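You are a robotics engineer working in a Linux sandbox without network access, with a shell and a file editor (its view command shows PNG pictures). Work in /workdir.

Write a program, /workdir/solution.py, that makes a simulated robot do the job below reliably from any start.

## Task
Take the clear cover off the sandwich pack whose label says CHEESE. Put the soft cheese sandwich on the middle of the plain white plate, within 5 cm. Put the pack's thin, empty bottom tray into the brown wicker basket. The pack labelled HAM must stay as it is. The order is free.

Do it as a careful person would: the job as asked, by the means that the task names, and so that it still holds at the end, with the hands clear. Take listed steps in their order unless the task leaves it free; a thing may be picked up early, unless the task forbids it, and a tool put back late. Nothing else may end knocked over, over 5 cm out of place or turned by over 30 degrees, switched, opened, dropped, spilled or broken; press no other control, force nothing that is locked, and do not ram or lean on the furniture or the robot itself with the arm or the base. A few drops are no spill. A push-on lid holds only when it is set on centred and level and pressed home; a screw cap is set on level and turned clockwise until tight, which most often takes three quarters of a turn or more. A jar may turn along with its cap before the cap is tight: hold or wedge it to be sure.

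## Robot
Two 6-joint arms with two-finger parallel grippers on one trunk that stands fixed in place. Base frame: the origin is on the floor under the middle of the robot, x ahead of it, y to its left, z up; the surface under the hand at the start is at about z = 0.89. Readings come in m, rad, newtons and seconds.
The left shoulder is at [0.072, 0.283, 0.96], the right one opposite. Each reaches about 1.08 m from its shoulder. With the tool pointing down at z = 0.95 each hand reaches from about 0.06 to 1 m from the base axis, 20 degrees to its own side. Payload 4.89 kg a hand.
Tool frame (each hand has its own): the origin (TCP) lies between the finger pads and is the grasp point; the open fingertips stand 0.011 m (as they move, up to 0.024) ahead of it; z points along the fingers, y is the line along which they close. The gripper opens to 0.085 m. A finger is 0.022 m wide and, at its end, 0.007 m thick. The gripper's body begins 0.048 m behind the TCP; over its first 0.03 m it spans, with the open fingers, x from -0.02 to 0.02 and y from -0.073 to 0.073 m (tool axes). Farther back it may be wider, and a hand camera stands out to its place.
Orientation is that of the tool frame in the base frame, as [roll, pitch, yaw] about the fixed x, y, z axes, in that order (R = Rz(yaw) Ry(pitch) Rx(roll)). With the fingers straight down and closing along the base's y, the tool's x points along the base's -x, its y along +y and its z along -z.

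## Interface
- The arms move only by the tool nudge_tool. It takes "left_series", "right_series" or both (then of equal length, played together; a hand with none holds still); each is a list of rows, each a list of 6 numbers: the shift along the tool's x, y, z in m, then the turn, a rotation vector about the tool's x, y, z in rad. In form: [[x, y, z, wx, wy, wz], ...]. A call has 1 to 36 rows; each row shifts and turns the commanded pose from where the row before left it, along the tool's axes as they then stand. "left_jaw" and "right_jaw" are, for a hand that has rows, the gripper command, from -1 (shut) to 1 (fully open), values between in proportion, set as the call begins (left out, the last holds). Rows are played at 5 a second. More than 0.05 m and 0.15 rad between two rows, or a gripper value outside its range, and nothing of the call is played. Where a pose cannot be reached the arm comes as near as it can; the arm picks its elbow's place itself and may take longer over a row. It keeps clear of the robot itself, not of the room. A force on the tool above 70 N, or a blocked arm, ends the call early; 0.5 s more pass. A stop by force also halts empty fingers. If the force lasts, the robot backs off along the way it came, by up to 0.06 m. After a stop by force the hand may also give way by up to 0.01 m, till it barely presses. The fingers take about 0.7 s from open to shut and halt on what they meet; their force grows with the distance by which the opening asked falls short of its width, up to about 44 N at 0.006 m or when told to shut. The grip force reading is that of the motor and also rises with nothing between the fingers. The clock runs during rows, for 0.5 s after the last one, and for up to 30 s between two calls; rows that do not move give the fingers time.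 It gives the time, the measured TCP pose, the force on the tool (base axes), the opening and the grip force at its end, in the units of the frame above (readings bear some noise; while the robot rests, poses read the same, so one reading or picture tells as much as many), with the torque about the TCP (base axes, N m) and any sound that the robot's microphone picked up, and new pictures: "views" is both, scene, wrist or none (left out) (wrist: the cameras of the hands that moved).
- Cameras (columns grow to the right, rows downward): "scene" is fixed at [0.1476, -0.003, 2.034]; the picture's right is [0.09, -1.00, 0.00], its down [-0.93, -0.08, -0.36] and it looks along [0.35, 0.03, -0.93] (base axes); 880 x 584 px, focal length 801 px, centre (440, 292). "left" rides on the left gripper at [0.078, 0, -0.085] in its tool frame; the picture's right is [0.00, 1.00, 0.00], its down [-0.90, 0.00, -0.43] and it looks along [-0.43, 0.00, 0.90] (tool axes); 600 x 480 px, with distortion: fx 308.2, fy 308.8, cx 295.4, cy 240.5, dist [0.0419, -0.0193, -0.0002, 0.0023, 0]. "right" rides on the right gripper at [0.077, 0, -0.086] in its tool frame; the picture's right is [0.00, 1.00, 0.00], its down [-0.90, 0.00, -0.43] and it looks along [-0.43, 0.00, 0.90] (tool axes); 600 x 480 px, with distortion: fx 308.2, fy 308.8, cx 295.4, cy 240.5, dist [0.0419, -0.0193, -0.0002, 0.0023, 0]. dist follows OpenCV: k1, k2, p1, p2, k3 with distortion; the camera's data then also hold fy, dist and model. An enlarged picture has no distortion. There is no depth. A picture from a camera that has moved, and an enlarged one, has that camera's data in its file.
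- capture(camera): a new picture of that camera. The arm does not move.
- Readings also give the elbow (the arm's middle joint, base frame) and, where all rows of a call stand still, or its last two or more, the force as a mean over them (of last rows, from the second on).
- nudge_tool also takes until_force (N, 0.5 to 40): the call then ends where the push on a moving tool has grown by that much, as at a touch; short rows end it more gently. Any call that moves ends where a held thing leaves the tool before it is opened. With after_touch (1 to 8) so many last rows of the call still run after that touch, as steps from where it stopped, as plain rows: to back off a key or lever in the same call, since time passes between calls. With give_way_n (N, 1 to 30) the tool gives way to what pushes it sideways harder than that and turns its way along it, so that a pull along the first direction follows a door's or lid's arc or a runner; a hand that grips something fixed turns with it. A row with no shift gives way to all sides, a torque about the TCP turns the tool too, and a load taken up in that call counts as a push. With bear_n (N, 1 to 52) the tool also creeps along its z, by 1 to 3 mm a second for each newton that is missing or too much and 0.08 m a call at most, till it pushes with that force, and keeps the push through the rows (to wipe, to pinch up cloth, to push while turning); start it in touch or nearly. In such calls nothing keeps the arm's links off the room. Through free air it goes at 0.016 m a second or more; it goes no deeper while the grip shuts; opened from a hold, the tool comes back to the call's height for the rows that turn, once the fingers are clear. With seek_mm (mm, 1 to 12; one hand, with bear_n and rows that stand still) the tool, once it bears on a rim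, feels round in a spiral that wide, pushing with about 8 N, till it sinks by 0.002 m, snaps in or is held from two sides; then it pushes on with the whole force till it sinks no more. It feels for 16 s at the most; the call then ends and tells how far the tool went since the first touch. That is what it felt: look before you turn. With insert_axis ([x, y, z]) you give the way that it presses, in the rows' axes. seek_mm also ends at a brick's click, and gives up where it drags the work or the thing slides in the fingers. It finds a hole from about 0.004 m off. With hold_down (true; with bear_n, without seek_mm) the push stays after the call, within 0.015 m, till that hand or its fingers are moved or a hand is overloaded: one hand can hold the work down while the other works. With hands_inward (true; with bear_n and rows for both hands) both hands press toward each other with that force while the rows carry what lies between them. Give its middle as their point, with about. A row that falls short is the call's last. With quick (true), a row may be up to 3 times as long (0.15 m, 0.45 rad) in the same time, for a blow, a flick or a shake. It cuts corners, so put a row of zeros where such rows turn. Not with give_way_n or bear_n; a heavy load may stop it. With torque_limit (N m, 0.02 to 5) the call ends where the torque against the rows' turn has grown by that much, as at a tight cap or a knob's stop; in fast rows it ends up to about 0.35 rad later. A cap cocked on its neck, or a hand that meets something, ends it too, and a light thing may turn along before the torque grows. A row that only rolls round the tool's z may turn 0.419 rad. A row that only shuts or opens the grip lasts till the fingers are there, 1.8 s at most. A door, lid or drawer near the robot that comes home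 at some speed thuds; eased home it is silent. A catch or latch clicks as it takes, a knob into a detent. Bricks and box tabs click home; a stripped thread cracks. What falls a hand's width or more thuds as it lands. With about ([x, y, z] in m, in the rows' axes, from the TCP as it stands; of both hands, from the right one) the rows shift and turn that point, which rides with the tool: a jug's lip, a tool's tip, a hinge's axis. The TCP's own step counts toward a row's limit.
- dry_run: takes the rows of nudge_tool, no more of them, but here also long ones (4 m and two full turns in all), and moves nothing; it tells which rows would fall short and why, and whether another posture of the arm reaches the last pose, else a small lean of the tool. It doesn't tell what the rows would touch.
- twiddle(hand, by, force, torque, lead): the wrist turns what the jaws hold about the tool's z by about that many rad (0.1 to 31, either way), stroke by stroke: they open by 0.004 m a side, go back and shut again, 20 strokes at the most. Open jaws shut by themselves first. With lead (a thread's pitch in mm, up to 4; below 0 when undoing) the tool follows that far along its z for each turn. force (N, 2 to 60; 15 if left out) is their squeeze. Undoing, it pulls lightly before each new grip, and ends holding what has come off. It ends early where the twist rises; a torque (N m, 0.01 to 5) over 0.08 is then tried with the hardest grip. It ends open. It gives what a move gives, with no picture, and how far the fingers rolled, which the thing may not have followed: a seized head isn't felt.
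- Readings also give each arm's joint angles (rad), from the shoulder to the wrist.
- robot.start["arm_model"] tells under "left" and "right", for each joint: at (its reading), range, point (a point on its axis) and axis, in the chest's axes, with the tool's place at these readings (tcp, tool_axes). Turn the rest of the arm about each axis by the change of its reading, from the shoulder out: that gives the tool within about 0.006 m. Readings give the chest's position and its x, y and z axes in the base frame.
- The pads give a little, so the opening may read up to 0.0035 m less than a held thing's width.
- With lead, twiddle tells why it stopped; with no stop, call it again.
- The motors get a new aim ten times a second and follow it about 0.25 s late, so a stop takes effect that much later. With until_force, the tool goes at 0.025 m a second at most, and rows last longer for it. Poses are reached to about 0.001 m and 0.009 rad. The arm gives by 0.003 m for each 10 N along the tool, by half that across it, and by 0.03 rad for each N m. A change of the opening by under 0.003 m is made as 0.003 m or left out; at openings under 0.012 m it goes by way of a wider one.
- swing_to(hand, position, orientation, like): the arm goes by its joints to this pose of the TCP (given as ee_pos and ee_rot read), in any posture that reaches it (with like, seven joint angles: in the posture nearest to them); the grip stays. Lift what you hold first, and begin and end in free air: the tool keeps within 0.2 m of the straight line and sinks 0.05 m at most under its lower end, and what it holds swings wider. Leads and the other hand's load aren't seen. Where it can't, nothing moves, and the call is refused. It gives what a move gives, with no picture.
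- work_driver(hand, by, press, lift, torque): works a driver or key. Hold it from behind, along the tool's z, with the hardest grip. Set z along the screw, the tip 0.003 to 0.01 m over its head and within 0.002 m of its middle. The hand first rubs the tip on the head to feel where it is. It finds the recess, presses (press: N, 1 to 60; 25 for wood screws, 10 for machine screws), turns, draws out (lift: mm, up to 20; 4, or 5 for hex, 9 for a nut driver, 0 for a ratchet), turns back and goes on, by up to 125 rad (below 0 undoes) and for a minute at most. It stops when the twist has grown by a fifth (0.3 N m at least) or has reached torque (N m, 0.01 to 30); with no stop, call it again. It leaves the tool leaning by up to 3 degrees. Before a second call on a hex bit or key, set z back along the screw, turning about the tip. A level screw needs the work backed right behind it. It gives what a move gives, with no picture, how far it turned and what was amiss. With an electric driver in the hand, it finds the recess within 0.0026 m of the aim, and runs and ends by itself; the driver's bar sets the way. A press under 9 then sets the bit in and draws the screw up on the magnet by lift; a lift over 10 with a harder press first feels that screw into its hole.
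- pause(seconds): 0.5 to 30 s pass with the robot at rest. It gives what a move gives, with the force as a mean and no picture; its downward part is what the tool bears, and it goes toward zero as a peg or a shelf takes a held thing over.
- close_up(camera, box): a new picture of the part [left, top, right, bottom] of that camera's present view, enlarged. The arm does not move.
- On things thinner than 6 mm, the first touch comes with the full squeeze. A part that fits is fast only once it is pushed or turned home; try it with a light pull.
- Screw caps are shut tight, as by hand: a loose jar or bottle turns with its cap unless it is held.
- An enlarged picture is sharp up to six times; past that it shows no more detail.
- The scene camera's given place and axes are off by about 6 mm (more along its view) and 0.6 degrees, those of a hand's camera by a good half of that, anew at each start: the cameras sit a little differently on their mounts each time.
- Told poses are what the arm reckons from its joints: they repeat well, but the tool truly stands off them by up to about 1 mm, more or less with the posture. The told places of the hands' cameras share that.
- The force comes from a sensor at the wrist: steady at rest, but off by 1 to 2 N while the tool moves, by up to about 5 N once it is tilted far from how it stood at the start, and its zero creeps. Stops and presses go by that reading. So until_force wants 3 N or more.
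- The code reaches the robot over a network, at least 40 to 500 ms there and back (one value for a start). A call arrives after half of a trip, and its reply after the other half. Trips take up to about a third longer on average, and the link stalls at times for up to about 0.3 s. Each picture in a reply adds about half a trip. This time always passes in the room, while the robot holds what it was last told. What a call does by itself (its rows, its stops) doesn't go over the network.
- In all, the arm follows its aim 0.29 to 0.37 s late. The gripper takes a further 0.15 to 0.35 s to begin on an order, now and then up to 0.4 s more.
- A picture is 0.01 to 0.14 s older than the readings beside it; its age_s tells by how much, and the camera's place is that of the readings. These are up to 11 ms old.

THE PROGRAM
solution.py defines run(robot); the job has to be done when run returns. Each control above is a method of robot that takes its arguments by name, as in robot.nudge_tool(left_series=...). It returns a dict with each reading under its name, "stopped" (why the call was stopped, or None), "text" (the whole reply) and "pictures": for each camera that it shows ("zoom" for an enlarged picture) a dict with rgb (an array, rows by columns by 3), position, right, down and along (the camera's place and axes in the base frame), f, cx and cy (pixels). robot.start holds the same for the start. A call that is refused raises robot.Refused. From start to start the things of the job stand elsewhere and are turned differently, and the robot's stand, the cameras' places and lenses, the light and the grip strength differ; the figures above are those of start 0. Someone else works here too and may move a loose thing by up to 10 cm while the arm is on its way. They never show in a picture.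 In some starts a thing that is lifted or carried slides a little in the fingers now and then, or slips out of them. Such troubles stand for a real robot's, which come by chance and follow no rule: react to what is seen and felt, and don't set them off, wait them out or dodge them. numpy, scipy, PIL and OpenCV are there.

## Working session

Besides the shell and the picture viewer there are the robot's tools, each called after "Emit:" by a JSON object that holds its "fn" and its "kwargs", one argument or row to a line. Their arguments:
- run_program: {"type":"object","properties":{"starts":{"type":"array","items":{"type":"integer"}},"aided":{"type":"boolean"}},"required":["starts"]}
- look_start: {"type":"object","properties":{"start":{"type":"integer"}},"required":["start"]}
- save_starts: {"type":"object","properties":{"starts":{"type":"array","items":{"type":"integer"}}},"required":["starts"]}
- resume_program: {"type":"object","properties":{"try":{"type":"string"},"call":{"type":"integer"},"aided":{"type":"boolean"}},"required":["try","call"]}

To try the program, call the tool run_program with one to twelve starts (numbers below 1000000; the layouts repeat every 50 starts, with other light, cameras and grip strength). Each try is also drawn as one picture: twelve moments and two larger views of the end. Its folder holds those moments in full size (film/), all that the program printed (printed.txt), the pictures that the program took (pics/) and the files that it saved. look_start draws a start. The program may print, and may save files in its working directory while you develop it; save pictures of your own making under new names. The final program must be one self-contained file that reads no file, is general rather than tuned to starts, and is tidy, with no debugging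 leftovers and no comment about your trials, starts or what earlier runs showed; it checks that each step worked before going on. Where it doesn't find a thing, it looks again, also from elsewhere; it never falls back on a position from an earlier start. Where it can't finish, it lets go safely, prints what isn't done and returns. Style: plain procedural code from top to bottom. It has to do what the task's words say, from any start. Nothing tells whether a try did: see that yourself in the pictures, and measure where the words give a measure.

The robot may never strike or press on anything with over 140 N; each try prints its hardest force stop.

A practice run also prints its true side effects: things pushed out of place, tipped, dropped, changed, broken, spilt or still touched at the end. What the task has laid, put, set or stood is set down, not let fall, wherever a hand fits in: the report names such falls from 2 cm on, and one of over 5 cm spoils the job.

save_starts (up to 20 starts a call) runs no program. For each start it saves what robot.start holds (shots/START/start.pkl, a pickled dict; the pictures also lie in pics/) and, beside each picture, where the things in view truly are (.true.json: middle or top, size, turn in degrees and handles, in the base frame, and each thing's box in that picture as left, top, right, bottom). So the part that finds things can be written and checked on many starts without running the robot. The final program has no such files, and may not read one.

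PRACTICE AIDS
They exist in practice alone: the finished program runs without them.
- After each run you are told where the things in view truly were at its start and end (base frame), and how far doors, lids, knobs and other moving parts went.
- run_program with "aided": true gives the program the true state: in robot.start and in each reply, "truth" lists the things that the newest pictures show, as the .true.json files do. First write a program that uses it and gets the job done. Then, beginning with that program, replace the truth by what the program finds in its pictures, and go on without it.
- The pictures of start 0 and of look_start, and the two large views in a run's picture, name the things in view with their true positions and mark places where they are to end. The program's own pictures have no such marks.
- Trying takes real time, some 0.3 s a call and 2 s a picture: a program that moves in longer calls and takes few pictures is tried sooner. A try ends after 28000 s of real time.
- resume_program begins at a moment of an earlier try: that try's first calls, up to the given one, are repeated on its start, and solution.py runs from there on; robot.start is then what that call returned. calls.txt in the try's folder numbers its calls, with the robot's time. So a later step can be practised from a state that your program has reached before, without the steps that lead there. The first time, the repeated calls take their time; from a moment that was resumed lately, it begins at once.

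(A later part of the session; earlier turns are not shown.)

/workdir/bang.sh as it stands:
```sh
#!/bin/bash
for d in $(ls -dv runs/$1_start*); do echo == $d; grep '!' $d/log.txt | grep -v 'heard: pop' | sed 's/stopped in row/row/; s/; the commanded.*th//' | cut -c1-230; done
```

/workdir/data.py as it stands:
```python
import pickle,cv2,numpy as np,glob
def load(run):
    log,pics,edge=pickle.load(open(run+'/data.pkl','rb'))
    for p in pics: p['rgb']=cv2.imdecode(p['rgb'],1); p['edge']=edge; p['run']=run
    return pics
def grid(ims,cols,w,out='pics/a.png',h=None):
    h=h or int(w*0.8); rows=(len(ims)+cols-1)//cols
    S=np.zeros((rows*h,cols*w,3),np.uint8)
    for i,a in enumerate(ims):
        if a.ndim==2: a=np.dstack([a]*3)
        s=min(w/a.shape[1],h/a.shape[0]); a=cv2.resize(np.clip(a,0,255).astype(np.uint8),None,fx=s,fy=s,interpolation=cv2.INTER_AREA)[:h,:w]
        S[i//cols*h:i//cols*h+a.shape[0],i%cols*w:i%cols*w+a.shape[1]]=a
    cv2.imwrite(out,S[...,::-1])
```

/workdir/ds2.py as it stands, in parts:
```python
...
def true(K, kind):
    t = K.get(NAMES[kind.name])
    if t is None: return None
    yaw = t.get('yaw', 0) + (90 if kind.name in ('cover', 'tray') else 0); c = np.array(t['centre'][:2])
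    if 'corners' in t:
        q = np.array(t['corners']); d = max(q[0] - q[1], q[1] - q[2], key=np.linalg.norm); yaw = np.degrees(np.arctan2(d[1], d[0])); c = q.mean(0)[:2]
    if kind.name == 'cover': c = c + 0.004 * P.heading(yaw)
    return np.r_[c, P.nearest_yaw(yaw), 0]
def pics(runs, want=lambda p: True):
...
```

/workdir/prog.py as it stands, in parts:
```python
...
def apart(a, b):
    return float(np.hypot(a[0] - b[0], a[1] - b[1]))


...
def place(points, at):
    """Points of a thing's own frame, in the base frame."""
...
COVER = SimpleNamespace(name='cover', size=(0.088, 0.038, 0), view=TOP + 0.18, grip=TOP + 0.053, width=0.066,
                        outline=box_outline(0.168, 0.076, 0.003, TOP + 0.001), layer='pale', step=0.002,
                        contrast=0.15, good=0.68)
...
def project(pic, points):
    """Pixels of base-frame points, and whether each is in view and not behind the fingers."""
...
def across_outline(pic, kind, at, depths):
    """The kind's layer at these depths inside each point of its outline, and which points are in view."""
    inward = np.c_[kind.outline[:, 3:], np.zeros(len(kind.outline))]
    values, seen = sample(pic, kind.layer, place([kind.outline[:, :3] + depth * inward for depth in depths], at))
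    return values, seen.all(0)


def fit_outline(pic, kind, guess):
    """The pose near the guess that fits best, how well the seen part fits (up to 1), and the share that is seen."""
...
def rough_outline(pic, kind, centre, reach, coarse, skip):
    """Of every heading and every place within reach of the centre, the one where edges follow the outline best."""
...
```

Emit:
{"fn": "run_program", "kwargs": {
  "starts": [33,34,35,36],
  "aided": true
}}

```text
start 33: the program ran to its end; ended at 236 s after 114 calls; force stops 0; side effects: none; picture: runs/040_start33/film.png
truly, at the start (base frame, m): sandwich pack middle [0.62, -0.05, 0.894], turned -90.0 degrees; cheese sandwich middle [0.619, -0.051, 0.915]; side plate middle [0.525, 0.462, 0.9], turned 165.0 degrees; wicker basket middle [0.651, -0.307, 0.939], turned 12.0 degrees; sandwich pack cover middle [0.616, -0.05, 0.939], turned -90.0 degrees
truly, at the end (base frame, m): sandwich pack middle [0.625, -0.328, 0.9], turned 120.0 degrees; cheese sandwich middle [0.528, 0.46, 0.918]; side plate middle [0.525, 0.462, 0.9], turned 165.0 degrees; wicker basket middle [0.651, -0.307, 0.939], turned 12.0 degrees; fork middle [0.577, -0.691, 0.907], turned -37.0 degrees; fork middle [0.558, -0.715, 0.903], turned -34.0 degrees; spotted plate middle [0.55, -0.75, 0.899], turned -90.0 degrees; sandwich pack cover middle [0.756, 0.535, 0.939], turned -96.0 degrees; ham sandwich middle [0.76, 0.535, 0.916]
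truly, parts that move: top drawer slides from 0 (shut) to 380 (open) mm: 0 at the start, 0 to 0 on the way, 0 at the end; toaster browning dial turns from 0 (shut) to 250 (open) degrees: 100 at the start, 100 to 100 on the way, 100 at the end
The job is done.

start 34: the program ran to its end; ended at 362 s after 145 calls; force stops 0; side effects: none; picture: runs/040_start34/film.png
truly, at the start (base frame, m): sandwich pack middle [0.62, -0.05, 0.894], turned -90.0 degrees; cheese sandwich middle [0.619, -0.051, 0.915]; side plate middle [0.728, 0.177, 0.9], turned -58.0 degrees; wicker basket middle [0.714, -0.313, 0.939], turned 74.0 degrees; sandwich pack cover middle [0.616, -0.05, 0.939], turned -90.0 degrees
truly, at the end (base frame, m): sandwich pack middle [0.55, -0.234, 0.894], turned 163.0 degrees; cheese sandwich middle [0.731, 0.178, 0.918]; side plate middle [0.728, 0.177, 0.9], turned -58.0 degrees; wicker basket middle [0.714, -0.313, 0.939], turned 74.0 degrees; fork middle [0.577, -0.691, 0.907], turned -37.0 degrees; fork middle [0.558, -0.715, 0.903], turned -34.0 degrees; spotted plate middle [0.55, -0.75, 0.899], turned -90.0 degrees; sandwich pack cover middle [0.756, 0.535, 0.939], turned -96.0 degrees; ham sandwich middle [0.76, 0.535, 0.916]
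truly, parts that move: microwave door turns from 0 (shut) to 98 (open) degrees: 0 at the start, 0 to 0 on the way, 0 at the end
Not done: put the tray into the basket.

start 35: the program ran to its end; ended at 270 s after 100 calls; force stops 0; side effects: none; picture: runs/040_start35/film.png
truly, at the start (base frame, m): sandwich pack middle [0.62, -0.1, 0.894], turned -90.0 degrees; cheese sandwich middle [0.619, -0.101, 0.915]; side plate middle [0.646, 0.166, 0.9], turned 8.0 degrees; wicker basket middle [0.727, -0.344, 0.939], turned 11.0 degrees; sandwich pack cover middle [0.616, -0.1, 0.939], turned -90.0 degrees
truly, at the end (base frame, m): sandwich pack middle [0.595, -0.298, 0.992], turned -84.0 degrees; cheese sandwich middle [0.651, 0.167, 0.918]; side plate middle [0.646, 0.166, 0.9], turned 8.0 degrees; wicker basket middle [0.727, -0.344, 0.939], turned 11.0 degrees; fork middle [0.577, -0.741, 0.907], turned -37.0 degrees; fork middle [0.558, -0.765, 0.903], turned -34.0 degrees; mug middle [0.72, 0.615, 0.937], turned -140.0 degrees; sandwich pack cover middle [0.756, 0.485, 0.939], turned -96.0 degrees; spotted plate middle [0.55, -0.8, 0.899], turned -90.0 degrees; ham sandwich middle [0.76, 0.485, 0.916]
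The tray is nowhere to be seen.
Not done: put the tray into the basket.

start 36: the program ran to its end; ended at 445 s after 201 calls; force stops 0; side effects: none; picture: runs/040_start36/film.png
truly, at the start (base frame, m): sandwich pack middle [0.57, -0.05, 0.894], turned -90.0 degrees; cheese sandwich middle [0.569, -0.051, 0.915]; side plate middle [0.586, 0.227, 0.9], turned 12.0 degrees; wicker basket middle [0.745, -0.316, 0.939], turned 54.0 degrees; sandwich pack cover middle [0.566, -0.05, 0.939], turned -90.0 degrees
truly, at the end (base frame, m): sandwich pack middle [0.746, -0.315, 0.9], turned -35.0 degrees; cheese sandwich middle [0.59, 0.228, 0.918]; side plate middle [0.586, 0.227, 0.9], turned 12.0 degrees; wicker basket middle [0.745, -0.316, 0.939], turned 54.0 degrees; fork middle [0.527, -0.691, 0.907], turned -37.0 degrees; fork middle [0.508, -0.715, 0.903], turned -34.0 degrees; spotted plate middle [0.5, -0.75, 0.899], turned -90.0 degrees; sandwich pack cover middle [0.706, 0.535, 0.939], turned -96.0 degrees; ham sandwich middle [0.71, 0.535, 0.916]; microwave door middle [0.675, -0.752, 1.043], turned to 0.0 degrees (shut 0.0, open 98.0); mug middle [0.67, 0.665, 0.937], turned -140.0 degrees; sandwich pack middle [0.71, 0.535, 0.894], turned -96.0 degrees
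truly, parts that move: microwave door turns from 0 (shut) to 98 (open) degrees: 0 at the start, 0 to 0 on the way, 0 at the end
Not done: put the tray into the basket.
```

```bash
cd /workdir && ./bang.sh 040 | cut -c1-260; grep -h -A8 'draw_tray_free' runs/040_start34/log.txt | cut -c1-210 | head -70
```

```text
== runs/040_start33
 72  159.3 ! DROP put_tray_in_basket 0.017 [ 0.5318 -0.2181  4.321   1.0508] [('sandwich pack', [0.528, -0.155, 0.895], 120.0, 180), ('wicker basket', [0.651, -0.307, 0.939], 12.0, 0)]
 94  202.3 ! DROP put_tray_in_basket 0.048 [ 0.5067 -0.1917 24.2755  1.048 ] [('sandwich pack', [0.469, -0.104, 0.895], -80.0, 0), ('wicker basket', [0.651, -0.307, 0.939], 12.0, 0)]
108  226.8 ! DROP put_tray_in_basket -0.008 [ 0.5446 -0.241  10.6245  1.0541] [('sandwich pack', [0.625, -0.328, 0.9], 120.0, 180), ('wicker basket', [0.651, -0.307, 0.939], 12.0, 0)]
== runs/040_start34
 73  180.3 ! DROP put_tray_in_basket 0.038 [ 0.5939 -0.2576 33.7893  1.0536] [('sandwich pack', [0.6, -0.232, 0.894], -19.0, 0), ('wicker basket', [0.714, -0.313, 0.939], 74.0, 0)]
140  354.7 ! DROP put_tray_in_basket 0.018 [ 0.6114 -0.2644 72.1186  1.0539] [('sandwich pack', [0.55, -0.234, 0.894], 163.0, 180), ('wicker basket', [0.714, -0.313, 0.939], 74.0, 0)]
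== runs/040_start35
 74  206.7 ! DROP put_tray_in_basket 0.006 [ 0.5777 -0.2939  4.3172  1.0515] [('sandwich pack', [0.595, -0.298, 0.992], -84.0, 0), ('wicker basket', [0.727, -0.344, 0.939], 11.0, 0)]
 80  219.4 ! close_in tray None 
 83  228.3 ! close_in tray None 
 86  235.4 ! close_in tray None 
 90  244.6 ! close_in tray None 
 94  255.3 ! close_in tray None 
 98  265.1 ! close_in tray None 
== runs/040_start36
 41   90.7 ! close_in cover None 
 61  140.0 ! close_in cover None 
119  272.4 ! DROP put_tray_in_basket 0.062 [ 0.597  -0.2589 27.5799  1.055 ] [('sandwich pack', [0.64, -0.236, 0.894], -34.0, 0), ('wicker basket', [0.745, -0.316, 0.939], 54.0, 0)]
141  320.0 ! DROP put_tray_in_basket 0.042 [ 0.6188 -0.2608 44.256   1.0541] [('sandwich pack', [0.598, -0.242, 0.894], 147.0, 180), ('wicker basket', [0.745, -0.316, 0.939], 54.0, 0)]
164  365.6 ! move<carry<put_tray_in_basket L [0.3795, 0.4794, 1.1487] 0.0852 0.0 R [0.6805, -0.2768, 1.0583] 0.0784 0.0  heard: thud
166  367.1 ! DROP put_tray_in_basket 0.022 [ 0.647  -0.2566 56.5229  1.0533] [('sandwich pack', [0.613, -0.23, 0.894], -37.0, 0), ('wicker basket', [0.745, -0.316, 0.939], 54.0, 0)]
 80  193.3 . move<travel<draw_tray_free<put_tray_in_basket L [0.3806, 0.4807, 1.1492] 0.0853 0.1 R [0.5798, -0.2258, 1.0405] 0.0853 0.1 
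 81  195.3 . set_jaws<draw_tray_free<put_tray_in_basket L [0.3806, 0.4807, 1.1492] 0.0853 0.1 R [0.5797, -0.2258, 1.0405] 0.0 23.2 
 82  201.2 . move<lower<draw_tray_free<put_tray_in_basket L [0.3806, 0.4807, 1.1492] 0.0853 0.0 R [0.5797, -0.2255, 0.9233] 0.0 21.7 stopped in row 25 (right hand): the force on the tool changed by as much as w
 82  201.2 - lower  True 
 83  204.6 . move<draw_tray_free<put_tray_in_basket L [0.3806, 0.4807, 1.1492] 0.0853 0.0 R [0.4695, -0.1766, 0.9143] 0.0 23.4 
 84  206.3 . move<travel<draw_tray_free<put_tray_in_basket L [0.3806, 0.4807, 1.1492] 0.0853 0.0 R [0.47, -0.1763, 1.0389] 0.0 23.3 
 85  208.3 . set_jaws<draw_tray_free<put_tray_in_basket L [0.3806, 0.4807, 1.1492] 0.0853 0.1 R [0.47, -0.1763, 1.0389] 0.0853 0.0 
 85  208.3 - draw_tray_free  None 
 86  211.2 . move<travel<view_from<close_in L [0.3807, 0.4807, 1.1492] 0.0853 0.1 R [0.7034, -0.3476, 1.1496] 0.0853 0.0 
 86  211.2 - scan_outline basket [ 0.7139 -0.3132 73.2513  0.    ] 0.96 0.87 err -0.1 -0.2 -0.7
 86  211.2 - close_in basket [ 0.7139 -0.3132 73.2513  0.    ] err -0.1 -0.2 -0.7
 86  211.2 - shows_tray_inside  False 
 87  214.1 . move<travel<view_from<close_in L [0.3806, 0.4807, 1.1492] 0.0853 0.1 R [0.4903, -0.1828, 1.0507] 0.0853 0.1 
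 87  214.1 - scan_outline tray [ 0.5956 -0.2321 70.332  -0.0058] 0.89 1.0 err 1.6 -3.1 -0.7
 87  214.1 - has_flange  False 
 88  216.1 . move<travel<view_from<close_in L [0.3807, 0.4807, 1.1492] 0.0853 0.1 R [0.596, -0.2324, 1.0499] 0.0853 0.0 
--
 89  219.2 . move<travel<draw_tray_free<put_tray_in_basket L [0.3806, 0.4806, 1.1492] 0.0853 0.0 R [0.5732, -0.2226, 1.0401] 0.0853 0.1 
 90  221.0 . set_jaws<draw_tray_free<put_tray_in_basket L [0.3806, 0.4807, 1.1492] 0.0853 0.1 R [0.5732, -0.2225, 1.0402] 0.0 17.0 
 91  227.0 . move<lower<draw_tray_free<put_tray_in_basket L [0.3806, 0.4807, 1.1492] 0.0853 0.1 R [0.5737, -0.2233, 0.9234] 0.0 18.6 stopped in row 25 (right hand): the force on the tool changed by as much as w
 91  227.0 - lower  True 
 92  230.2 . move<draw_tray_free<put_tray_in_basket L [0.3806, 0.4807, 1.1492] 0.0853 0.2 R [0.4732, -0.1733, 0.9144] 0.0 17.7 
 93  231.9 . move<travel<draw_tray_free<put_tray_in_basket L [0.3806, 0.4807, 1.1492] 0.0853 0.0 R [0.473, -0.1727, 1.038] 0.0 17.6 
 94  233.9 . set_jaws<draw_tray_free<put_tray_in_basket L [0.3806, 0.4807, 1.1492] 0.0853 0.0 R [0.473, -0.1726, 1.0379] 0.0853 0.1 
 94  233.9 - draw_tray_free  None 
 95  236.9 . move<travel<view_from<close_in L [0.3807, 0.4807, 1.1492] 0.0853 0.0 R [0.7035, -0.3483, 1.1491] 0.0853 0.0 
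 95  236.9 - scan_outline basket [ 0.714  -0.3133 74.0159  0.0008] 0.97 0.87 err -0.0 -0.3 0.0
 95  236.9 - close_in basket [ 0.714  -0.3133 74.0159  0.0008] err -0.0 -0.3 0.0
 95  236.9 - shows_tray_inside  False 
 96  239.7 . move<travel<view_from<close_in L [0.3806, 0.4807, 1.1492] 0.0853 0.1 R [0.4935, -0.1805, 1.0507] 0.0853 0.1 
 96  239.7 - scan_outline tray [ 0.5919 -0.2304 70.4699 -0.0061] 0.79 1.0 err 1.9 -3.4 -0.5
 96  239.7 - has_flange  False 
 97  241.6 . move<travel<view_from<close_in L [0.3806, 0.4807, 1.1492] 0.0853 0.0 R [0.5922, -0.2302, 1.0497] 0.0853 0.0 
--
 98  244.6 . move<travel<draw_tray_free<put_tray_in_basket L [0.3806, 0.4807, 1.1492] 0.0853 0.2 R [0.5689, -0.2219, 1.0397] 0.0853 0.1 
 99  246.6 . set_jaws<draw_tray_free<put_tray_in_basket L [0.3806, 0.4807, 1.1492] 0.0853 0.0 R [0.5689, -0.222, 1.0397] 0.0 22.8 
100  252.5 . move<lower<draw_tray_free<put_tray_in_basket L [0.3805, 0.4807, 1.1492] 0.0853 0.1 R [0.5692, -0.2224, 0.9234] 0.0 23.1 stopped in row 25 (right hand): the force on the tool changed by as much as w
100  252.5 - lower  True 
101  255.5 . move<draw_tray_free<put_tray_in_basket L [0.3805, 0.4807, 1.1493] 0.0853 0.1 R [0.4693, -0.1809, 0.9143] 0.0 23.3 
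102  257.3 . move<travel<draw_tray_free<put_tray_in_basket L [0.3806, 0.4807, 1.1492] 0.0853 0.1 R [0.4692, -0.1814, 1.0387] 0.0 23.6 
103  259.0 . set_jaws<draw_tray_free<put_tray_in_basket L [0.3806, 0.4807, 1.1492] 0.0853 0.1 R [0.4692, -0.1813, 1.0386] 0.0853 0.1 
103  259.0 - draw_tray_free  None 
104  262.0 . move<travel<view_from<close_in L [0.3807, 0.4807, 1.1492] 0.0853 0.0 R [0.7052, -0.347, 1.1496] 0.0853 0.0 
104  262.0 - scan_outline basket [ 0.7145 -0.3133 73.7534 -0.0012] 0.95 0.88 err 0.5 -0.3 -0.2
104  262.0 - close_in basket [ 0.7145 -0.3133 73.7534 -0.0012] err 0.5 -0.3 -0.2
104  262.0 - shows_tray_inside  False 
105  264.8 . move<travel<view_from<close_in L [0.3806, 0.4807, 1.1492] 0.0853 0.1 R [0.49, -0.1879, 1.0491] 0.0853 0.0 
105  264.8 - scan_outline tray [ 0.5833 -0.2256 70.9447  0.0027] 0.89 0.85 err -1.7 -0.6 -0.1
105  264.8 - has_flange  False 
106  266.7 . move<travel<view_from<close_in L [0.3806, 0.4807, 1.1492] 0.0853 0.0 R [0.5833, -0.226, 1.0497] 0.0853 0.0 
--
107  269.9 . move<travel<draw_tray_free<put_tray_in_basket L [0.3806, 0.4807, 1.1492] 0.0853 0.0 R [0.564, -0.218, 1.0402] 0.0853 0.1 
108  271.9 . set_jaws<draw_tray_free<put_tray_in_basket L [0.3806, 0.4807, 1.1492] 0.0853 0.0 R [0.5641, -0.2181, 1.0402] 0.0 24.1 
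109  277.8 . move<lower<draw_tray_free<put_tray_in_basket L [0.3806, 0.4807, 1.1492] 0.0853 0.1 R [0.5642, -0.2178, 0.9234] 0.0 22.0 stopped in row 25 (right hand): the force on the tool changed by as much as w
109  277.8 - lower  True 
110  280.6 . move<draw_tray_free<put_tray_in_basket L [0.3806, 0.4807, 1.1492] 0.0853 0.0 R [0.4742, -0.1783, 0.9145] 0.0 24.6 
111  282.3 . move<travel<draw_tray_free<put_tray_in_basket L [0.3806, 0.4807, 1.1492] 0.0853 0.0 R [0.4737, -0.1779, 1.0396] 0.0 24.2 
112  284.3 . set_jaws<draw_tray_free<put_tray_in_basket L [0.3806, 0.4807, 1.1492] 0.0853 0.1 R [0.4737, -0.1779, 1.0395] 0.0853 0.1 
112  284.3 - draw_tray_free  None 
113  287.2 . move<travel<view_from<close_in L [0.3806, 0.4807, 1.1493] 0.0853 0.1 R [0.7052, -0.3469, 1.1502] 0.0853 0.0 
113  287.2 - scan_outline basket [ 0.7143 -0.3137 73.6014 -0.    ] 0.96 0.88 err 0.3 -0.7 -0.4
113  287.2 - close_in basket [ 0.7143 -0.3137 73.6014 -0.    ] err 0.3 -0.7 -0.4
113  287.2 - shows_tray_inside  False 
114  290.1 . move<travel<view_from<close_in L [0.3805, 0.4807, 1.1492] 0.0853 0.0 R [0.4955, -0.1845, 1.049] 0.0853 0.2 
114  290.1 - scan_outline tray [ 0.579  -0.2223 70.9479  0.0018] 0.87 0.88 err -1.0 -0.3 -0.1
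114  290.1 - has_flange  False 
115  292.0 . move<travel<view_from<close_in L [0.3806, 0.4807, 1.1493] 0.0853 0.1 R [0.5791, -0.2218, 1.0496] 0.0853 0.1 
--
116  295.2 . move<travel<draw_tray_free<put_tray_in_basket L [0.3805, 0.4807, 1.1492] 0.0853 0.0 R [0.5492, -0.2438, 1.0397] 0.0853 0.1 
117  297.1 . set_jaws<draw_tray_free<put_tray_in_basket L [0.3806, 0.4807, 1.1492] 0.0853 0.2 R [0.5492, -0.2438, 1.0397] 0.0 24.6 
```

View /workdir/runs/040_start35/film.png

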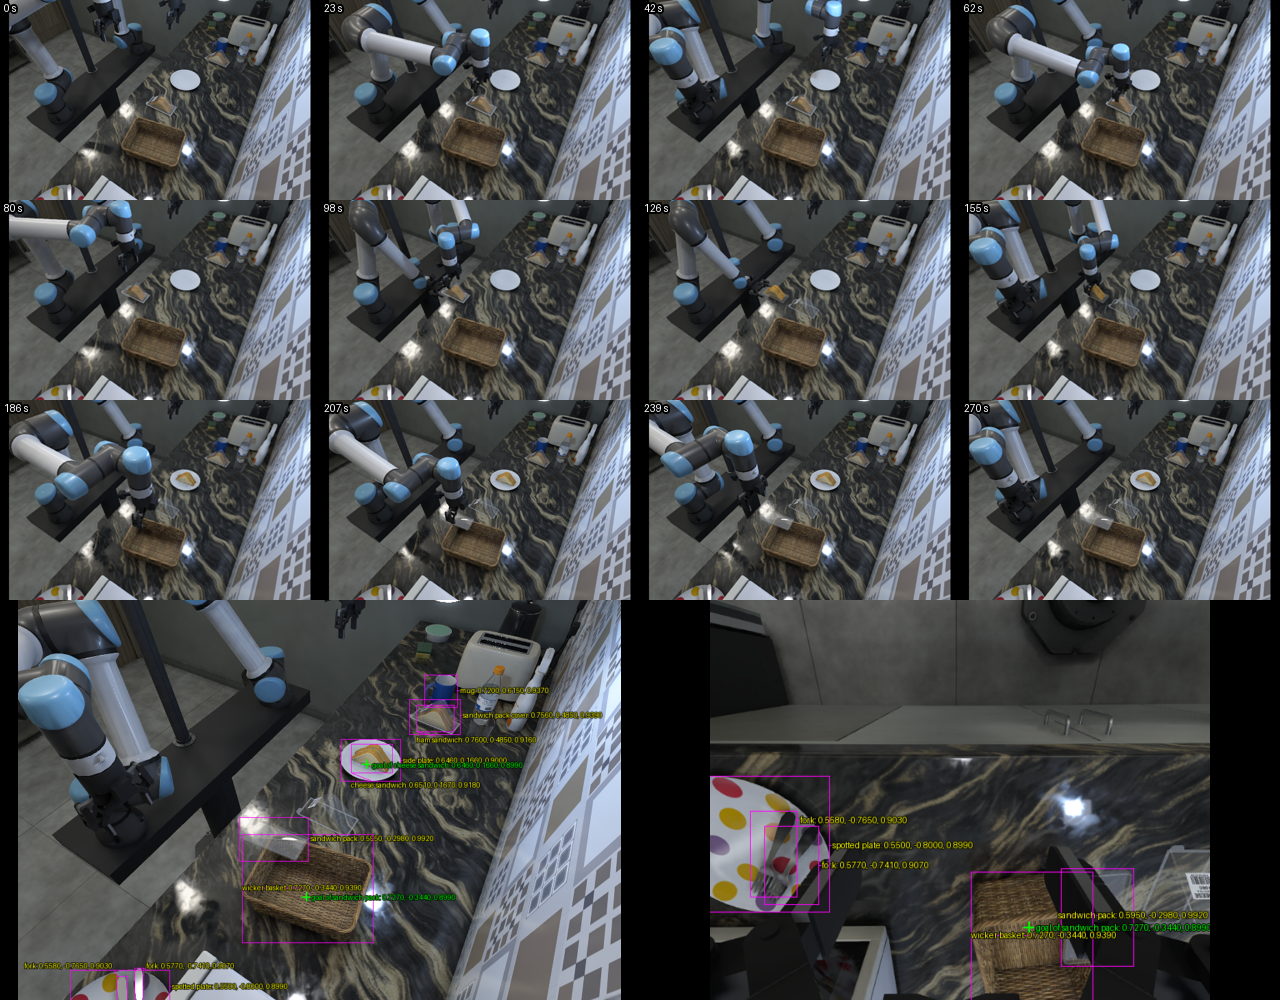

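```bash
cd /workdir && python - <<'EOF'
import glob,re
for d in sorted(glob.glob('runs/03[678]_start*')):
    L=open(d+'/log.txt').read().split('\n')
    out=[]
    for l in L:
        m=re.search(r'move<lower<(bring_pack_to_edge|take_cover_off|put_sandwich_on_plate|lower_tray_into_basket)\S* L \[([^\]]*)\] (\S+) (\S+) R \[([^\]]*)\]',l)
        if m:
            z=float((m.group(2) if m.group(1) in('take_cover_off','put_sandwich_on_plate') else m.group(5)).split(',')[2])
            nom=dict(bring_pack_to_edge=0.952,take_cover_off=0.942,put_sandwich_on_plate=0.9345,lower_tray_into_basket=0.9145)[m.group(1)]
            out.append('%s %+.1f'%(m.group(1)[:5],1000*(z-nom)))
    print(d[5:], out, 'lost', sum('left the tool' in l for l in L))
EOF
awk '$1>=25 && $1<=75' runs/040_start36/log.txt | cut -c1-200 | grep -v '^ *[0-9]* *[0-9.]* \. ' | head -90
```

```text
036_start14 ['bring +0.4', 'take_ +1.1', 'put_s +4.1', 'lower -0.5'] lost 0
036_start15 ['bring +0.2', 'take_ +6.6', 'put_s +3.6', 'lower +59.3', 'lower -0.5'] lost 0
036_start16 ['bring +0.3', 'take_ +1.0', 'put_s +2.2', 'lower -1.6'] lost 0
036_start17 ['bring +1.0', 'take_ +2.0', 'put_s +3.2', 'lower +0.1'] lost 0
036_start19 ['bring +0.5', 'take_ +1.2', 'put_s +3.0'] lost 1
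036_start21 ['bring +0.3', 'take_ +0.7', 'put_s +3.1', 'lower -1.0'] lost 0
036_start22 ['bring +0.5', 'take_ +2.3', 'put_s +4.2', 'lower -1.6'] lost 1
036_start23 ['bring +0.3', 'take_ +1.9', 'put_s +4.0'] lost 0
036_start3 ['bring +0.6', 'take_ +2.4', 'put_s +3.6', 'lower +0.3'] lost 0
036_start4 [] lost 0
036_start7 [] lost 0
036_start8 ['bring +0.5', 'take_ +1.9', 'put_s +3.4', 'lower +60.0', 'lower +1.7'] lost 0
037_start23 ['bring +0.7', 'take_ +0.6', 'put_s +3.1', 'lower +0.2'] lost 0
037_start24 ['bring +0.0', 'take_ +1.7', 'put_s +2.9', 'lower -0.9'] lost 2
037_start25 ['bring +0.1', 'take_ +1.1', 'put_s +3.2', 'lower +0.3'] lost 0
037_start26 ['bring +0.8', 'take_ +1.6', 'put_s +2.0', 'lower -1.1'] lost 0
037_start27 ['bring +0.7', 'take_ +4.7', 'put_s +1.5', 'lower -1.4'] lost 0
037_start28 ['bring +0.2', 'take_ +1.7', 'put_s +3.6', 'lower -1.2'] lost 2
037_start29 ['bring +0.1', 'take_ +0.7', 'put_s +4.1', 'lower -1.0'] lost 0
037_start30 ['bring +0.3', 'take_ +1.8', 'put_s +3.9', 'lower -0.3'] lost 0
037_start31 ['bring +0.6', 'take_ +0.9', 'put_s +4.8', 'lower -1.1'] lost 0
037_start32 ['bring +0.5', 'take_ +1.2', 'put_s +3.2', 'lower -0.5'] lost 0
037_start4 ['bring +0.9', 'take_ +1.3', 'put_s +3.1', 'lower -1.5'] lost 0
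037_start7 ['bring +7.5', 'bring +0.1', 'take_ +0.8', 'put_s +3.8', 'lower +1.7'] lost 0
038_start33 ['bring +0.8', 'take_ +0.7', 'put_s +4.5', 'lower -0.7'] lost 0
038_start34 ['bring +0.5', 'take_ +1.7', 'put_s +3.9', 'lower +3.2'] lost 0
038_start35 ['bring +0.7', 'take_ +1.7', 'put_s +4.4', 'lower -1.3'] lost 0
038_start36 ['bring +0.7', 'take_ +0.6', 'put_s +3.3', 'lower -1.2'] lost 0
038_start37 ['bring +0.7', 'take_ +4.0', 'put_s +3.3', 'lower +0.3'] lost 0
038_start38 ['bring +0.7', 'take_ +1.1', 'put_s +4.2', 'lower -0.3'] lost 0
038_start39 ['bring +8.7', 'bring +0.5', 'take_ +1.7', 'put_s +3.3', 'lower +0.0'] lost 0
038_start51 ['bring +0.7', 'take_ +1.3', 'put_s +4.8', 'lower +2.5'] lost 0
038_start52 ['bring +0.6', 'take_ +8.5', 'put_s +3.5', 'lower -0.3'] lost 1
038_start56 ['bring +0.4', 'take_ +1.4', 'put_s +3.3', 'lower +1.9'] lost 0
038_start60 ['bring +0.4', 'take_ +0.8', 'put_s +2.9', 'lower +1.7'] lost 1
038_start61 ['bring +0.3', 'take_ +1.8', 'put_s +4.0', 'lower -0.9'] lost 0
 27   61.9 - scan_outline cover [ 0.3807 -0.0507  0.4569  0.0173] 0.87 1.0 err -5.3 -0.7 0.5
 28   63.2 - scan_outline cover [ 0.3858 -0.0504  0.8887  0.0111] 0.87 1.0 err -0.2 -0.4 0.9
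 29   64.5 - scan_outline cover [ 0.3802 -0.0508  0.6152  0.0182] 0.89 1.0 err -5.8 -0.8 0.6
 30   65.9 - scan_outline cover [ 0.3796 -0.0509  0.604   0.0187] 0.89 1.0 err -6.4 -0.9 0.6
 30   65.9 - close_in cover [ 0.3796 -0.0509  0.604   0.0187] err -6.4 -0.9 0.6
 30   65.9 - scan_outline plate [ 0.5921  0.2371  0.     -0.0099] 1.0 0.13 err 6.1 10.1 0.0
 30   65.9 - scan_outline basket [  0.6401  -0.2105 -12.07    -0.0096] 0.43 0.07 err -104.9 105.5 -66.1
 30   65.9 - bring_pack_to_edge  [ 0.3796 -0.0509  0.604   0.009 ] 
 34   78.9 - reach_for_tray_end  True 
 35   82.6 - scan_outline cover [ 0.3862 -0.0486  0.5841  0.0082] 0.86 1.0 err 0.2 1.4 0.6
 36   83.9 - scan_outline cover [ 0.3805 -0.0493  0.989   0.0153] 0.91 1.0 err -5.5 0.7 1.0
 37   85.2 - scan_outline cover [ 0.3862 -0.0489  0.5438  0.0081] 0.86 1.0 err 0.2 1.1 0.5
 38   86.6 - scan_outline cover [ 0.3804 -0.0493  0.7702  0.0155] 0.89 1.0 err -5.6 0.7 0.8
 39   88.0 - scan_outline cover [ 0.386  -0.0489  0.3892  0.0087] 0.87 1.0 err -0.0 1.1 0.4
 40   89.3 - scan_outline cover [ 0.3803 -0.049   0.8123  0.0158] 0.87 1.0 err -5.7 1.0 0.8
 41   90.7 - scan_outline cover [ 0.386  -0.049   0.5256  0.0088] 0.86 1.0 err -0.0 1.0 0.5
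 41   90.7 ! close_in cover None 
 41   90.7 - scan_outline plate [ 0.5891  0.2315  0.     -0.0064] 1.0 0.15 err 3.1 4.5 0.0
 41   90.7 - scan_outline basket [  0.6395  -0.2065 -11.9683  -0.0118] 0.38 0.1 err -105.5 109.5 -66.0
 41   90.7 - cover_spot  [ 0.5908 -0.0488  0.3571  0.    ] 
 46  109.4 - scan_outline cover [ 0.3861 -0.0505  0.7534  0.0112] 0.87 1.0 err 0.1 -0.5 0.8
 47  110.8 - scan_outline cover [ 0.3805 -0.0507  0.5236  0.018 ] 0.89 1.0 err -5.5 -0.7 0.5
 48  112.2 - scan_outline cover [ 0.386  -0.0505  0.7302  0.0108] 0.86 1.0 err 0.0 -0.5 0.7
 49  113.6 - scan_outline cover [ 0.3811 -0.0505  0.4124  0.0173] 0.88 1.0 err -4.9 -0.5 0.4
 50  115.0 - scan_outline cover [ 0.3789 -0.0507  0.7178  0.0192] 0.87 1.0 err -7.1 -0.7 0.7
 50  115.0 - close_in cover [ 0.3789 -0.0507  0.7178  0.0192] err -7.1 -0.7 0.7
 50  115.0 - scan_outline plate [ 0.5929  0.2373  0.     -0.0107] 1.0 0.13 err 6.9 10.3 0.0
 50  115.0 - scan_outline basket [  0.6412  -0.2109 -12.1343  -0.0112] 0.42 0.07 err -103.8 105.1 -66.1
 50  115.0 - bring_pack_to_edge  [ 0.3789 -0.0507  0.7178  0.009 ] 
 54  128.1 - reach_for_tray_end  True 
 55  131.7 - scan_outline cover [ 0.3859 -0.0486  0.5593  0.0082] 0.86 1.0 err -0.1 1.4 0.6
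 56  133.1 - scan_outline cover [ 0.3801 -0.0493  0.785   0.0156] 0.9 1.0 err -5.9 0.7 0.8
 57  134.5 - scan_outline cover [ 0.3863 -0.0491  0.5114  0.0081] 0.86 1.0 err 0.3 0.9 0.5
 58  135.9 - scan_outline cover [ 0.3803 -0.049   0.6609  0.0159] 0.89 1.0 err -5.7 1.0 0.7
 59  137.2 - scan_outline cover [ 0.3864 -0.0487  0.343   0.0083] 0.86 1.0 err 0.4 1.3 0.3
 60  138.6 - scan_outline cover [ 0.3804 -0.0491  0.6561  0.0156] 0.89 1.0 err -5.6 0.9 0.7
 61  140.0 - scan_outline cover [ 0.3862 -0.0489  0.5065  0.0082] 0.87 1.0 err 0.2 1.1 0.5
 61  140.0 ! close_in cover None 
 61  140.0 - scan_outline plate [ 0.5909  0.2397  0.     -0.0106] 1.0 0.15 err 4.9 12.7 0.0
 61  140.0 - scan_outline basket [  0.6387  -0.2068 -12.7367  -0.0044] 0.36 0.08 err -106.3 109.2 -66.7
 61  140.0 - cover_spot  [ 0.5908 -0.0488  0.3571  0.    ] 
 66  158.6 - scan_outline cover [ 0.3861 -0.0505  0.7254  0.0109] 0.87 1.0 err 0.1 -0.5 0.7
 67  160.0 - scan_outline cover [ 0.3805 -0.0506  0.5582  0.0177] 0.88 1.0 err -5.5 -0.6 0.6
 68  161.4 - scan_outline cover [ 0.3795 -0.0507  0.5323  0.0191] 0.89 1.0 err -6.5 -0.7 0.5
 68  161.4 - close_in cover [ 0.3795 -0.0507  0.5323  0.0191] err -6.5 -0.7 0.5
 68  161.4 - scan_outline plate [ 0.5929  0.2373  0.     -0.0102] 1.0 0.13 err 6.9 10.3 0.0
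 68  161.4 - scan_outline basket [  0.6388  -0.2087 -11.8026  -0.0107] 0.33 0.08 err -106.2 107.3 -65.8
 68  161.4 - bring_pack_to_edge  [ 0.3795 -0.0507  0.5323  0.009 ] 
 72  174.4 - reach_for_tray_end  True 
 73  178.0 - scan_outline cover [ 0.3864 -0.0489  0.5619  0.008 ] 0.85 1.0 err 0.4 1.1 0.6
 74  179.3 - scan_outline cover [ 0.3802 -0.0493  0.6118  0.0154] 0.88 1.0 err -5.8 0.7 0.6
 75  180.8 - scan_outline cover [ 0.3862 -0.0486  0.4454  0.0086] 0.86 1.0 err 0.2 1.4 0.4
```

```bash
cd /workdir && cat > t13.py <<'EOF'
from ds2 import *
ims=[]
for q in pics(['040_start36'], lambda p: p['n'] in (35,36,29)):
    T=true(q['K'],P.COVER); T[3]=0.009
    a=q['rgb'].copy(); a=cv2.resize(a,None,fx=3,fy=3,interpolation=cv2.INTER_CUBIC)
    for at,col in ((T,(0,255,0)),(T+(-0.006,0,0,0.007),(255,0,0))):
        f=P.fit_outline(q,P.COVER,at); print(q['n'],f)
        px,seen=P.project(q,P.place(P.COVER.outline[:,:3],f[0]))
        for u,v in px: cv2.circle(a,(int(u*3+1),int(v*3+1)),1,col,-1)
    ims.append(a[100:1100,600:1200])
from PIL import Image
Image.fromarray(np.hstack(ims)).save('pics/a.png')
EOF
python t13.py
```

```text
29 (array([ 0.386 , -0.0506,  0.7531,  0.0111]), np.float32(0.8781331), 1.0)
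29 (array([ 0.3801, -0.0508,  0.72  ,  0.0185]), np.float32(0.8826508), 1.0)
35 (array([ 0.3863, -0.0486,  0.5659,  0.0085]), np.float32(0.85635924), 1.0)
35 (array([ 0.3811, -0.0491,  0.907 ,  0.0152]), np.float32(0.7662922), 1.0)
36 (array([ 0.386 , -0.0489,  0.534 ,  0.0083]), np.float32(0.87234503), 1.0)
36 (array([ 0.3806, -0.0493,  0.9586,  0.0154]), np.float32(0.9085873), 1.0)
```

View /workdir/pics/a.png

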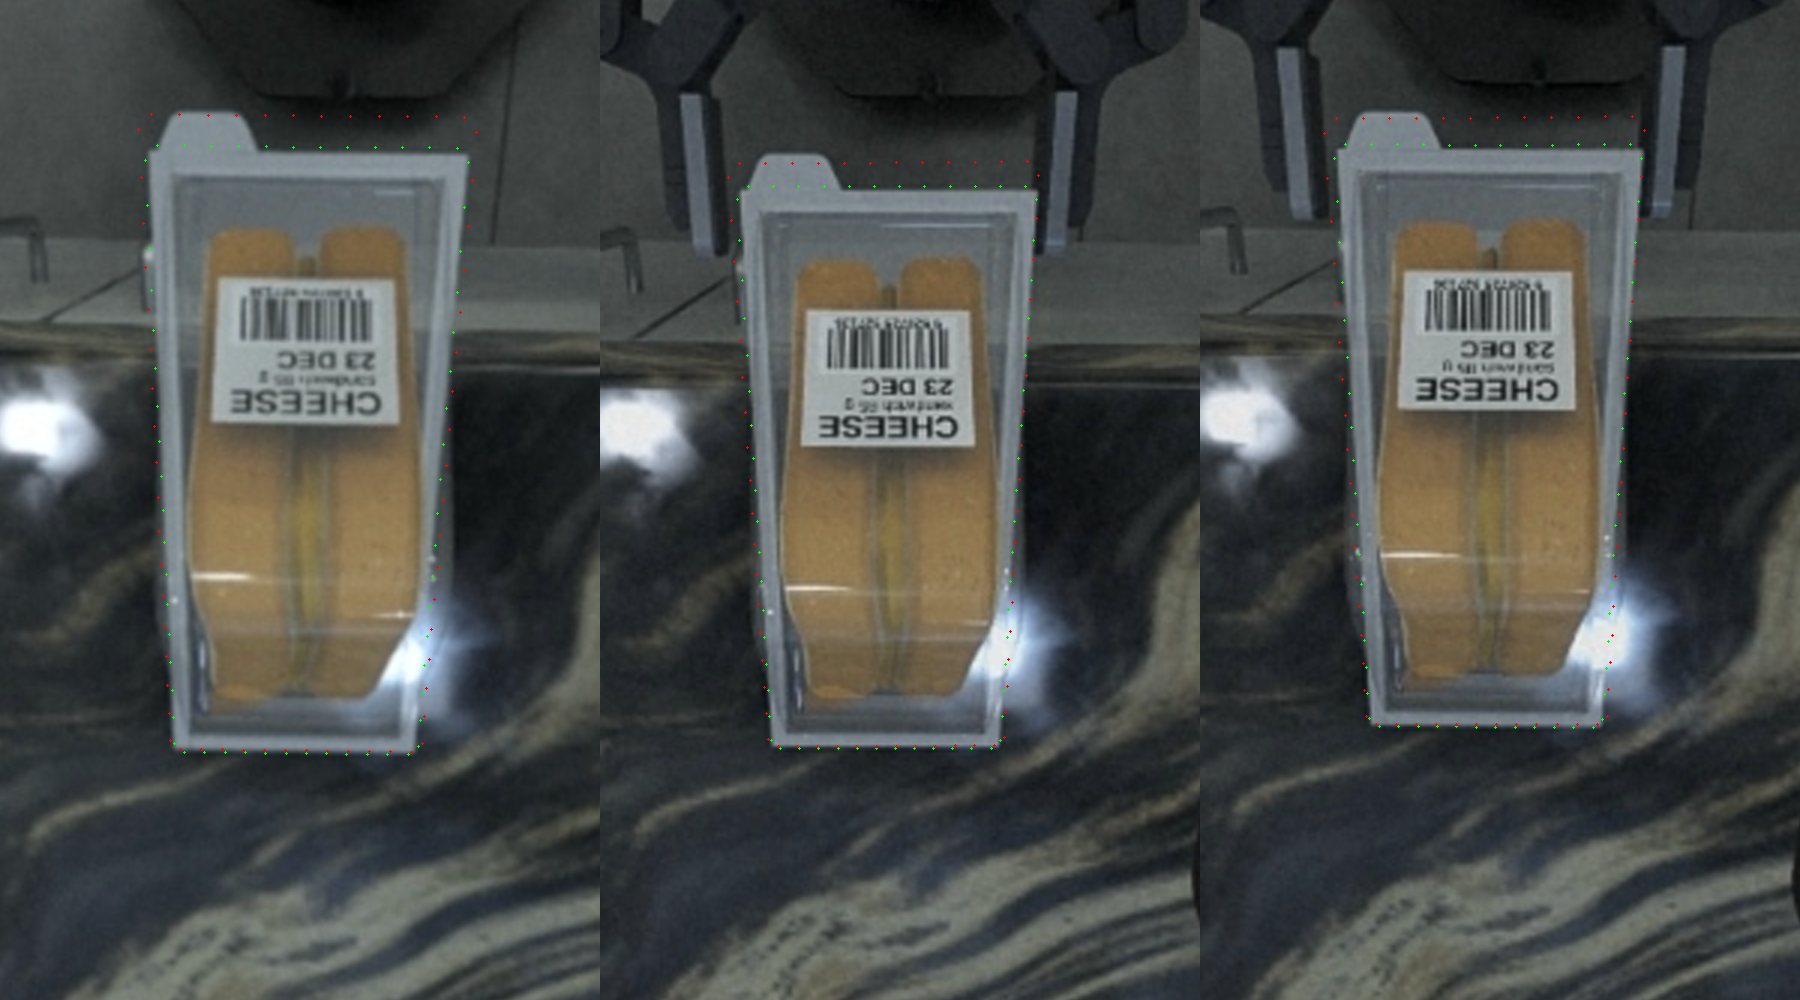

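```bash
cd /workdir && cat > t14.py <<'EOF'
from ds2 import *
import sys
full=P.COVER.outline.copy()
cut=full[(full[:,3]==0)|(full[:,0]*full[:,1]<0)|(np.abs(full[:,1])<0.011)]
print(len(full),len(cut))
def soft(q,at):
    v,seen=P.across_outline(q,P.COVER,at,0.002*np.array([1.2,0.6,-0.6,-1.2]))
    return np.tanh((v[:2]-v[2:]).mean(0)[seen]/0.45).sum()
R=[]
for q in pics(sys.argv[1:], lambda p: p['cam']!='scene' and 'close_in' in p['tag'] and ('bring_pack' in p['tag'] or 'take_cover_off/close_in' in p['tag'] or 'find_cheese' in p['tag']) and 'sandwich pack cover' in p['K']):
    T=true(q['K'],P.COVER); T[3]=0.009
    if P.apart(q['position']+(0.078,0,0),T)>0.06: continue
    row=[]
    for o in (full,cut):
        P.COVER.outline=o
        F=[P.fit_outline(q,P.COVER,P.rough_outline(q,P.COVER,T+(0,0,0,l),0.03,1.0,None)) for l in (0,-0.009,0.009)]
        for key in (lambda f:f[1]*f[2], lambda f:soft(q,f[0])):
            f=max(F,key=key); row.append(np.r_[(f[0]-T)[[0,1,3]]*1000,f[1]])
    row=np.array(row); R.append(row)
    if np.ptp(row[:,0])>2.5: print(q['run'],q['n'],q['cam'],np.round(row[:,0],1),np.round(row[:,2],1),np.round(row[:,3],2))
R=np.array(R); print(len(R)); print('min fit',R[:,:,3].min(0), 'mean',R[:,:,3].mean(0))
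EOF
(python t14.py '040_*' '038_*' > a.out &  python t14.py '037_*' '036_*' > b.out; wait); cat a.out b.out
```

```text
60 52
040_start36 27 right [-4.2  0.1  0.1  0.2] [6.9 1.8 2.  1.7] [0.88 0.87 0.9  0.9 ]
040_start36 28 right [-6.7 -0.3 -0.2 -0.1] [10.   2.1  2.4  2.1] [0.88 0.86 0.9  0.9 ]
040_start36 29 right [-5.9 -0.  -0.2 -0.2] [9.3 2.1 2.4 2.4] [0.88 0.88 0.93 0.93]
040_start36 30 right [-6.5  0.1  0.1  0.1] [10.1  1.7  2.1  2.1] [0.89 0.87 0.91 0.91]
040_start36 36 left [-5.4  0.1 -4.9  0.2] [ 6.8 -0.6  5.  -0.4] [0.9  0.87 0.91 0.91]
040_start36 38 left [-5.6  0.3  0.3  0.2] [ 6.6 -0.8 -0.6 -0.5] [0.89 0.86 0.9  0.9 ]
040_start36 40 left [-5.7  0.3  0.3  0.3] [ 6.7 -0.8 -0.8 -0.8] [0.88 0.88 0.91 0.91]
040_start36 48 right [-7.1 -0.   0.1  0.1] [10.6  1.9  1.7  1.7] [0.86 0.86 0.89 0.89]
040_start36 49 right [-4.9  0.2  0.   0.2] [8.3 2.  2.5 2.1] [0.87 0.86 0.9  0.9 ]
040_start36 50 right [-7.2  0.   0.   0.1] [10.5  1.6  1.9  1.8] [0.87 0.85 0.89 0.89]
040_start36 56 left [-5.9 -0.1 -0.1 -0.1] [ 6.8 -0.5 -0.4 -0.4] [0.9  0.88 0.91 0.91]
040_start36 58 left [-5.4  0.3  0.3  0.3] [ 6.9 -0.2 -0.1 -0.1] [0.89 0.88 0.92 0.92]
040_start36 60 left [-5.6  0.1  0.2  0.2] [ 6.6 -0.4 -0.5 -0.5] [0.89 0.87 0.91 0.91]
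040_start36 66 right [-6.9  0.2  0.   0. ] [10.2  1.7  2.   2. ] [0.88 0.87 0.91 0.91]
040_start36 67 right [-5.6 -0.2 -0.2 -0.1] [9.  2.1 2.4 2.1] [0.89 0.86 0.9  0.9 ]
040_start36 68 right [-7.   0.2  0.2  0.2] [10.8  2.   2.3  2.2] [0.88 0.87 0.91 0.9 ]
040_start36 74 left [-5.6  0.1  0.1  0.1] [ 6.1 -1.2 -1.3 -1.3] [0.88 0.87 0.92 0.92]
040_start36 76 left [-5.1  0.5  0.4  0.4] [ 6.4 -0.8 -0.4 -0.4] [0.89 0.88 0.92 0.92]
038_start36 32 left [-5.8  0.1 -5.7 -0. ] [ 7.2 -0.3  6.8  0.3] [0.91 0.86 0.91 0.89]
038_start36 34 left [-5.1  0.3  0.2  0.2] [ 6.6 -0.1  0.1  0.1] [0.89 0.87 0.92 0.92]
038_start36 36 left [-5.1  0.2  0.5  0.5] [ 6.4 -0.5 -0.9 -0.9] [0.91 0.88 0.92 0.92]
038_start51 31 left [-6.  -1.3 -1.  -1. ] [5.9 0.1 0.  0. ] [0.92 0.88 0.92 0.92]
038_start51 32 left [-6.4 -0.9 -0.7 -0.7] [ 6.4 -1.  -0.7 -0.7] [0.92 0.88 0.92 0.92]
120
min fit [0.7583 0.7583 0.7834 0.7826] mean [0.8752 0.871  0.91   0.9095]
60 52
037_start23 27 right [-5.5 -0.5 -0.5 -0.5] [8.9 2.  2.4 2.4] [0.88 0.88 0.93 0.93]
037_start23 32 left [-4.9 -0.3  0.1  0.1] [ 5.6 -0.1 -0.3 -0.3] [0.91 0.88 0.92 0.92]
037_start23 33 left [-6.5 -0.6 -0.4 -0.4] [ 6.8 -1.3 -0.5 -0.5] [0.89 0.88 0.91 0.91]
037_start27 28 right [-6.  -0.6 -0.8 -0.6] [8.  0.3 0.9 0.6] [0.88 0.88 0.92 0.92]
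037_start27 33 left [-5.5 -1.3 -1.2 -1.2] [5.5 0.2 0.7 0.7] [0.92 0.87 0.92 0.92]
037_start27 34 left [-5.8 -1.1 -1.1 -1.1] [ 5.5 -0.5 -0.5 -0.5] [0.89 0.85 0.89 0.89]
037_start29 32 left [-9.4 -1.3 -1.3 -1.3] [10.5 -0.9 -0.4 -0.5] [0.91 0.88 0.92 0.92]
037_start32 27 right [-4.7 -0.6 -0.5 -0.5] [6.5 1.  1.5 1.4] [0.89 0.88 0.92 0.92]
037_start7 37 right [-6.9 -0.1 -0.1 -0.1] [9.9 1.7 2.  2. ] [0.89 0.86 0.9  0.9 ]
037_start7 42 left [-10.3  -2.1  -2.3  -2.3] [ 9.8 -0.9 -0.4 -0.4] [0.87 0.85 0.89 0.89]
036_start23 32 left [-5.5 -1.  -1.  -0.9] [ 5.4 -0.5  0.1 -0.2] [0.91 0.89 0.93 0.93]
150
min fit [0.6949 0.6948 0.7087 0.7087] mean [0.8777 0.8757 0.9152 0.9148]
```

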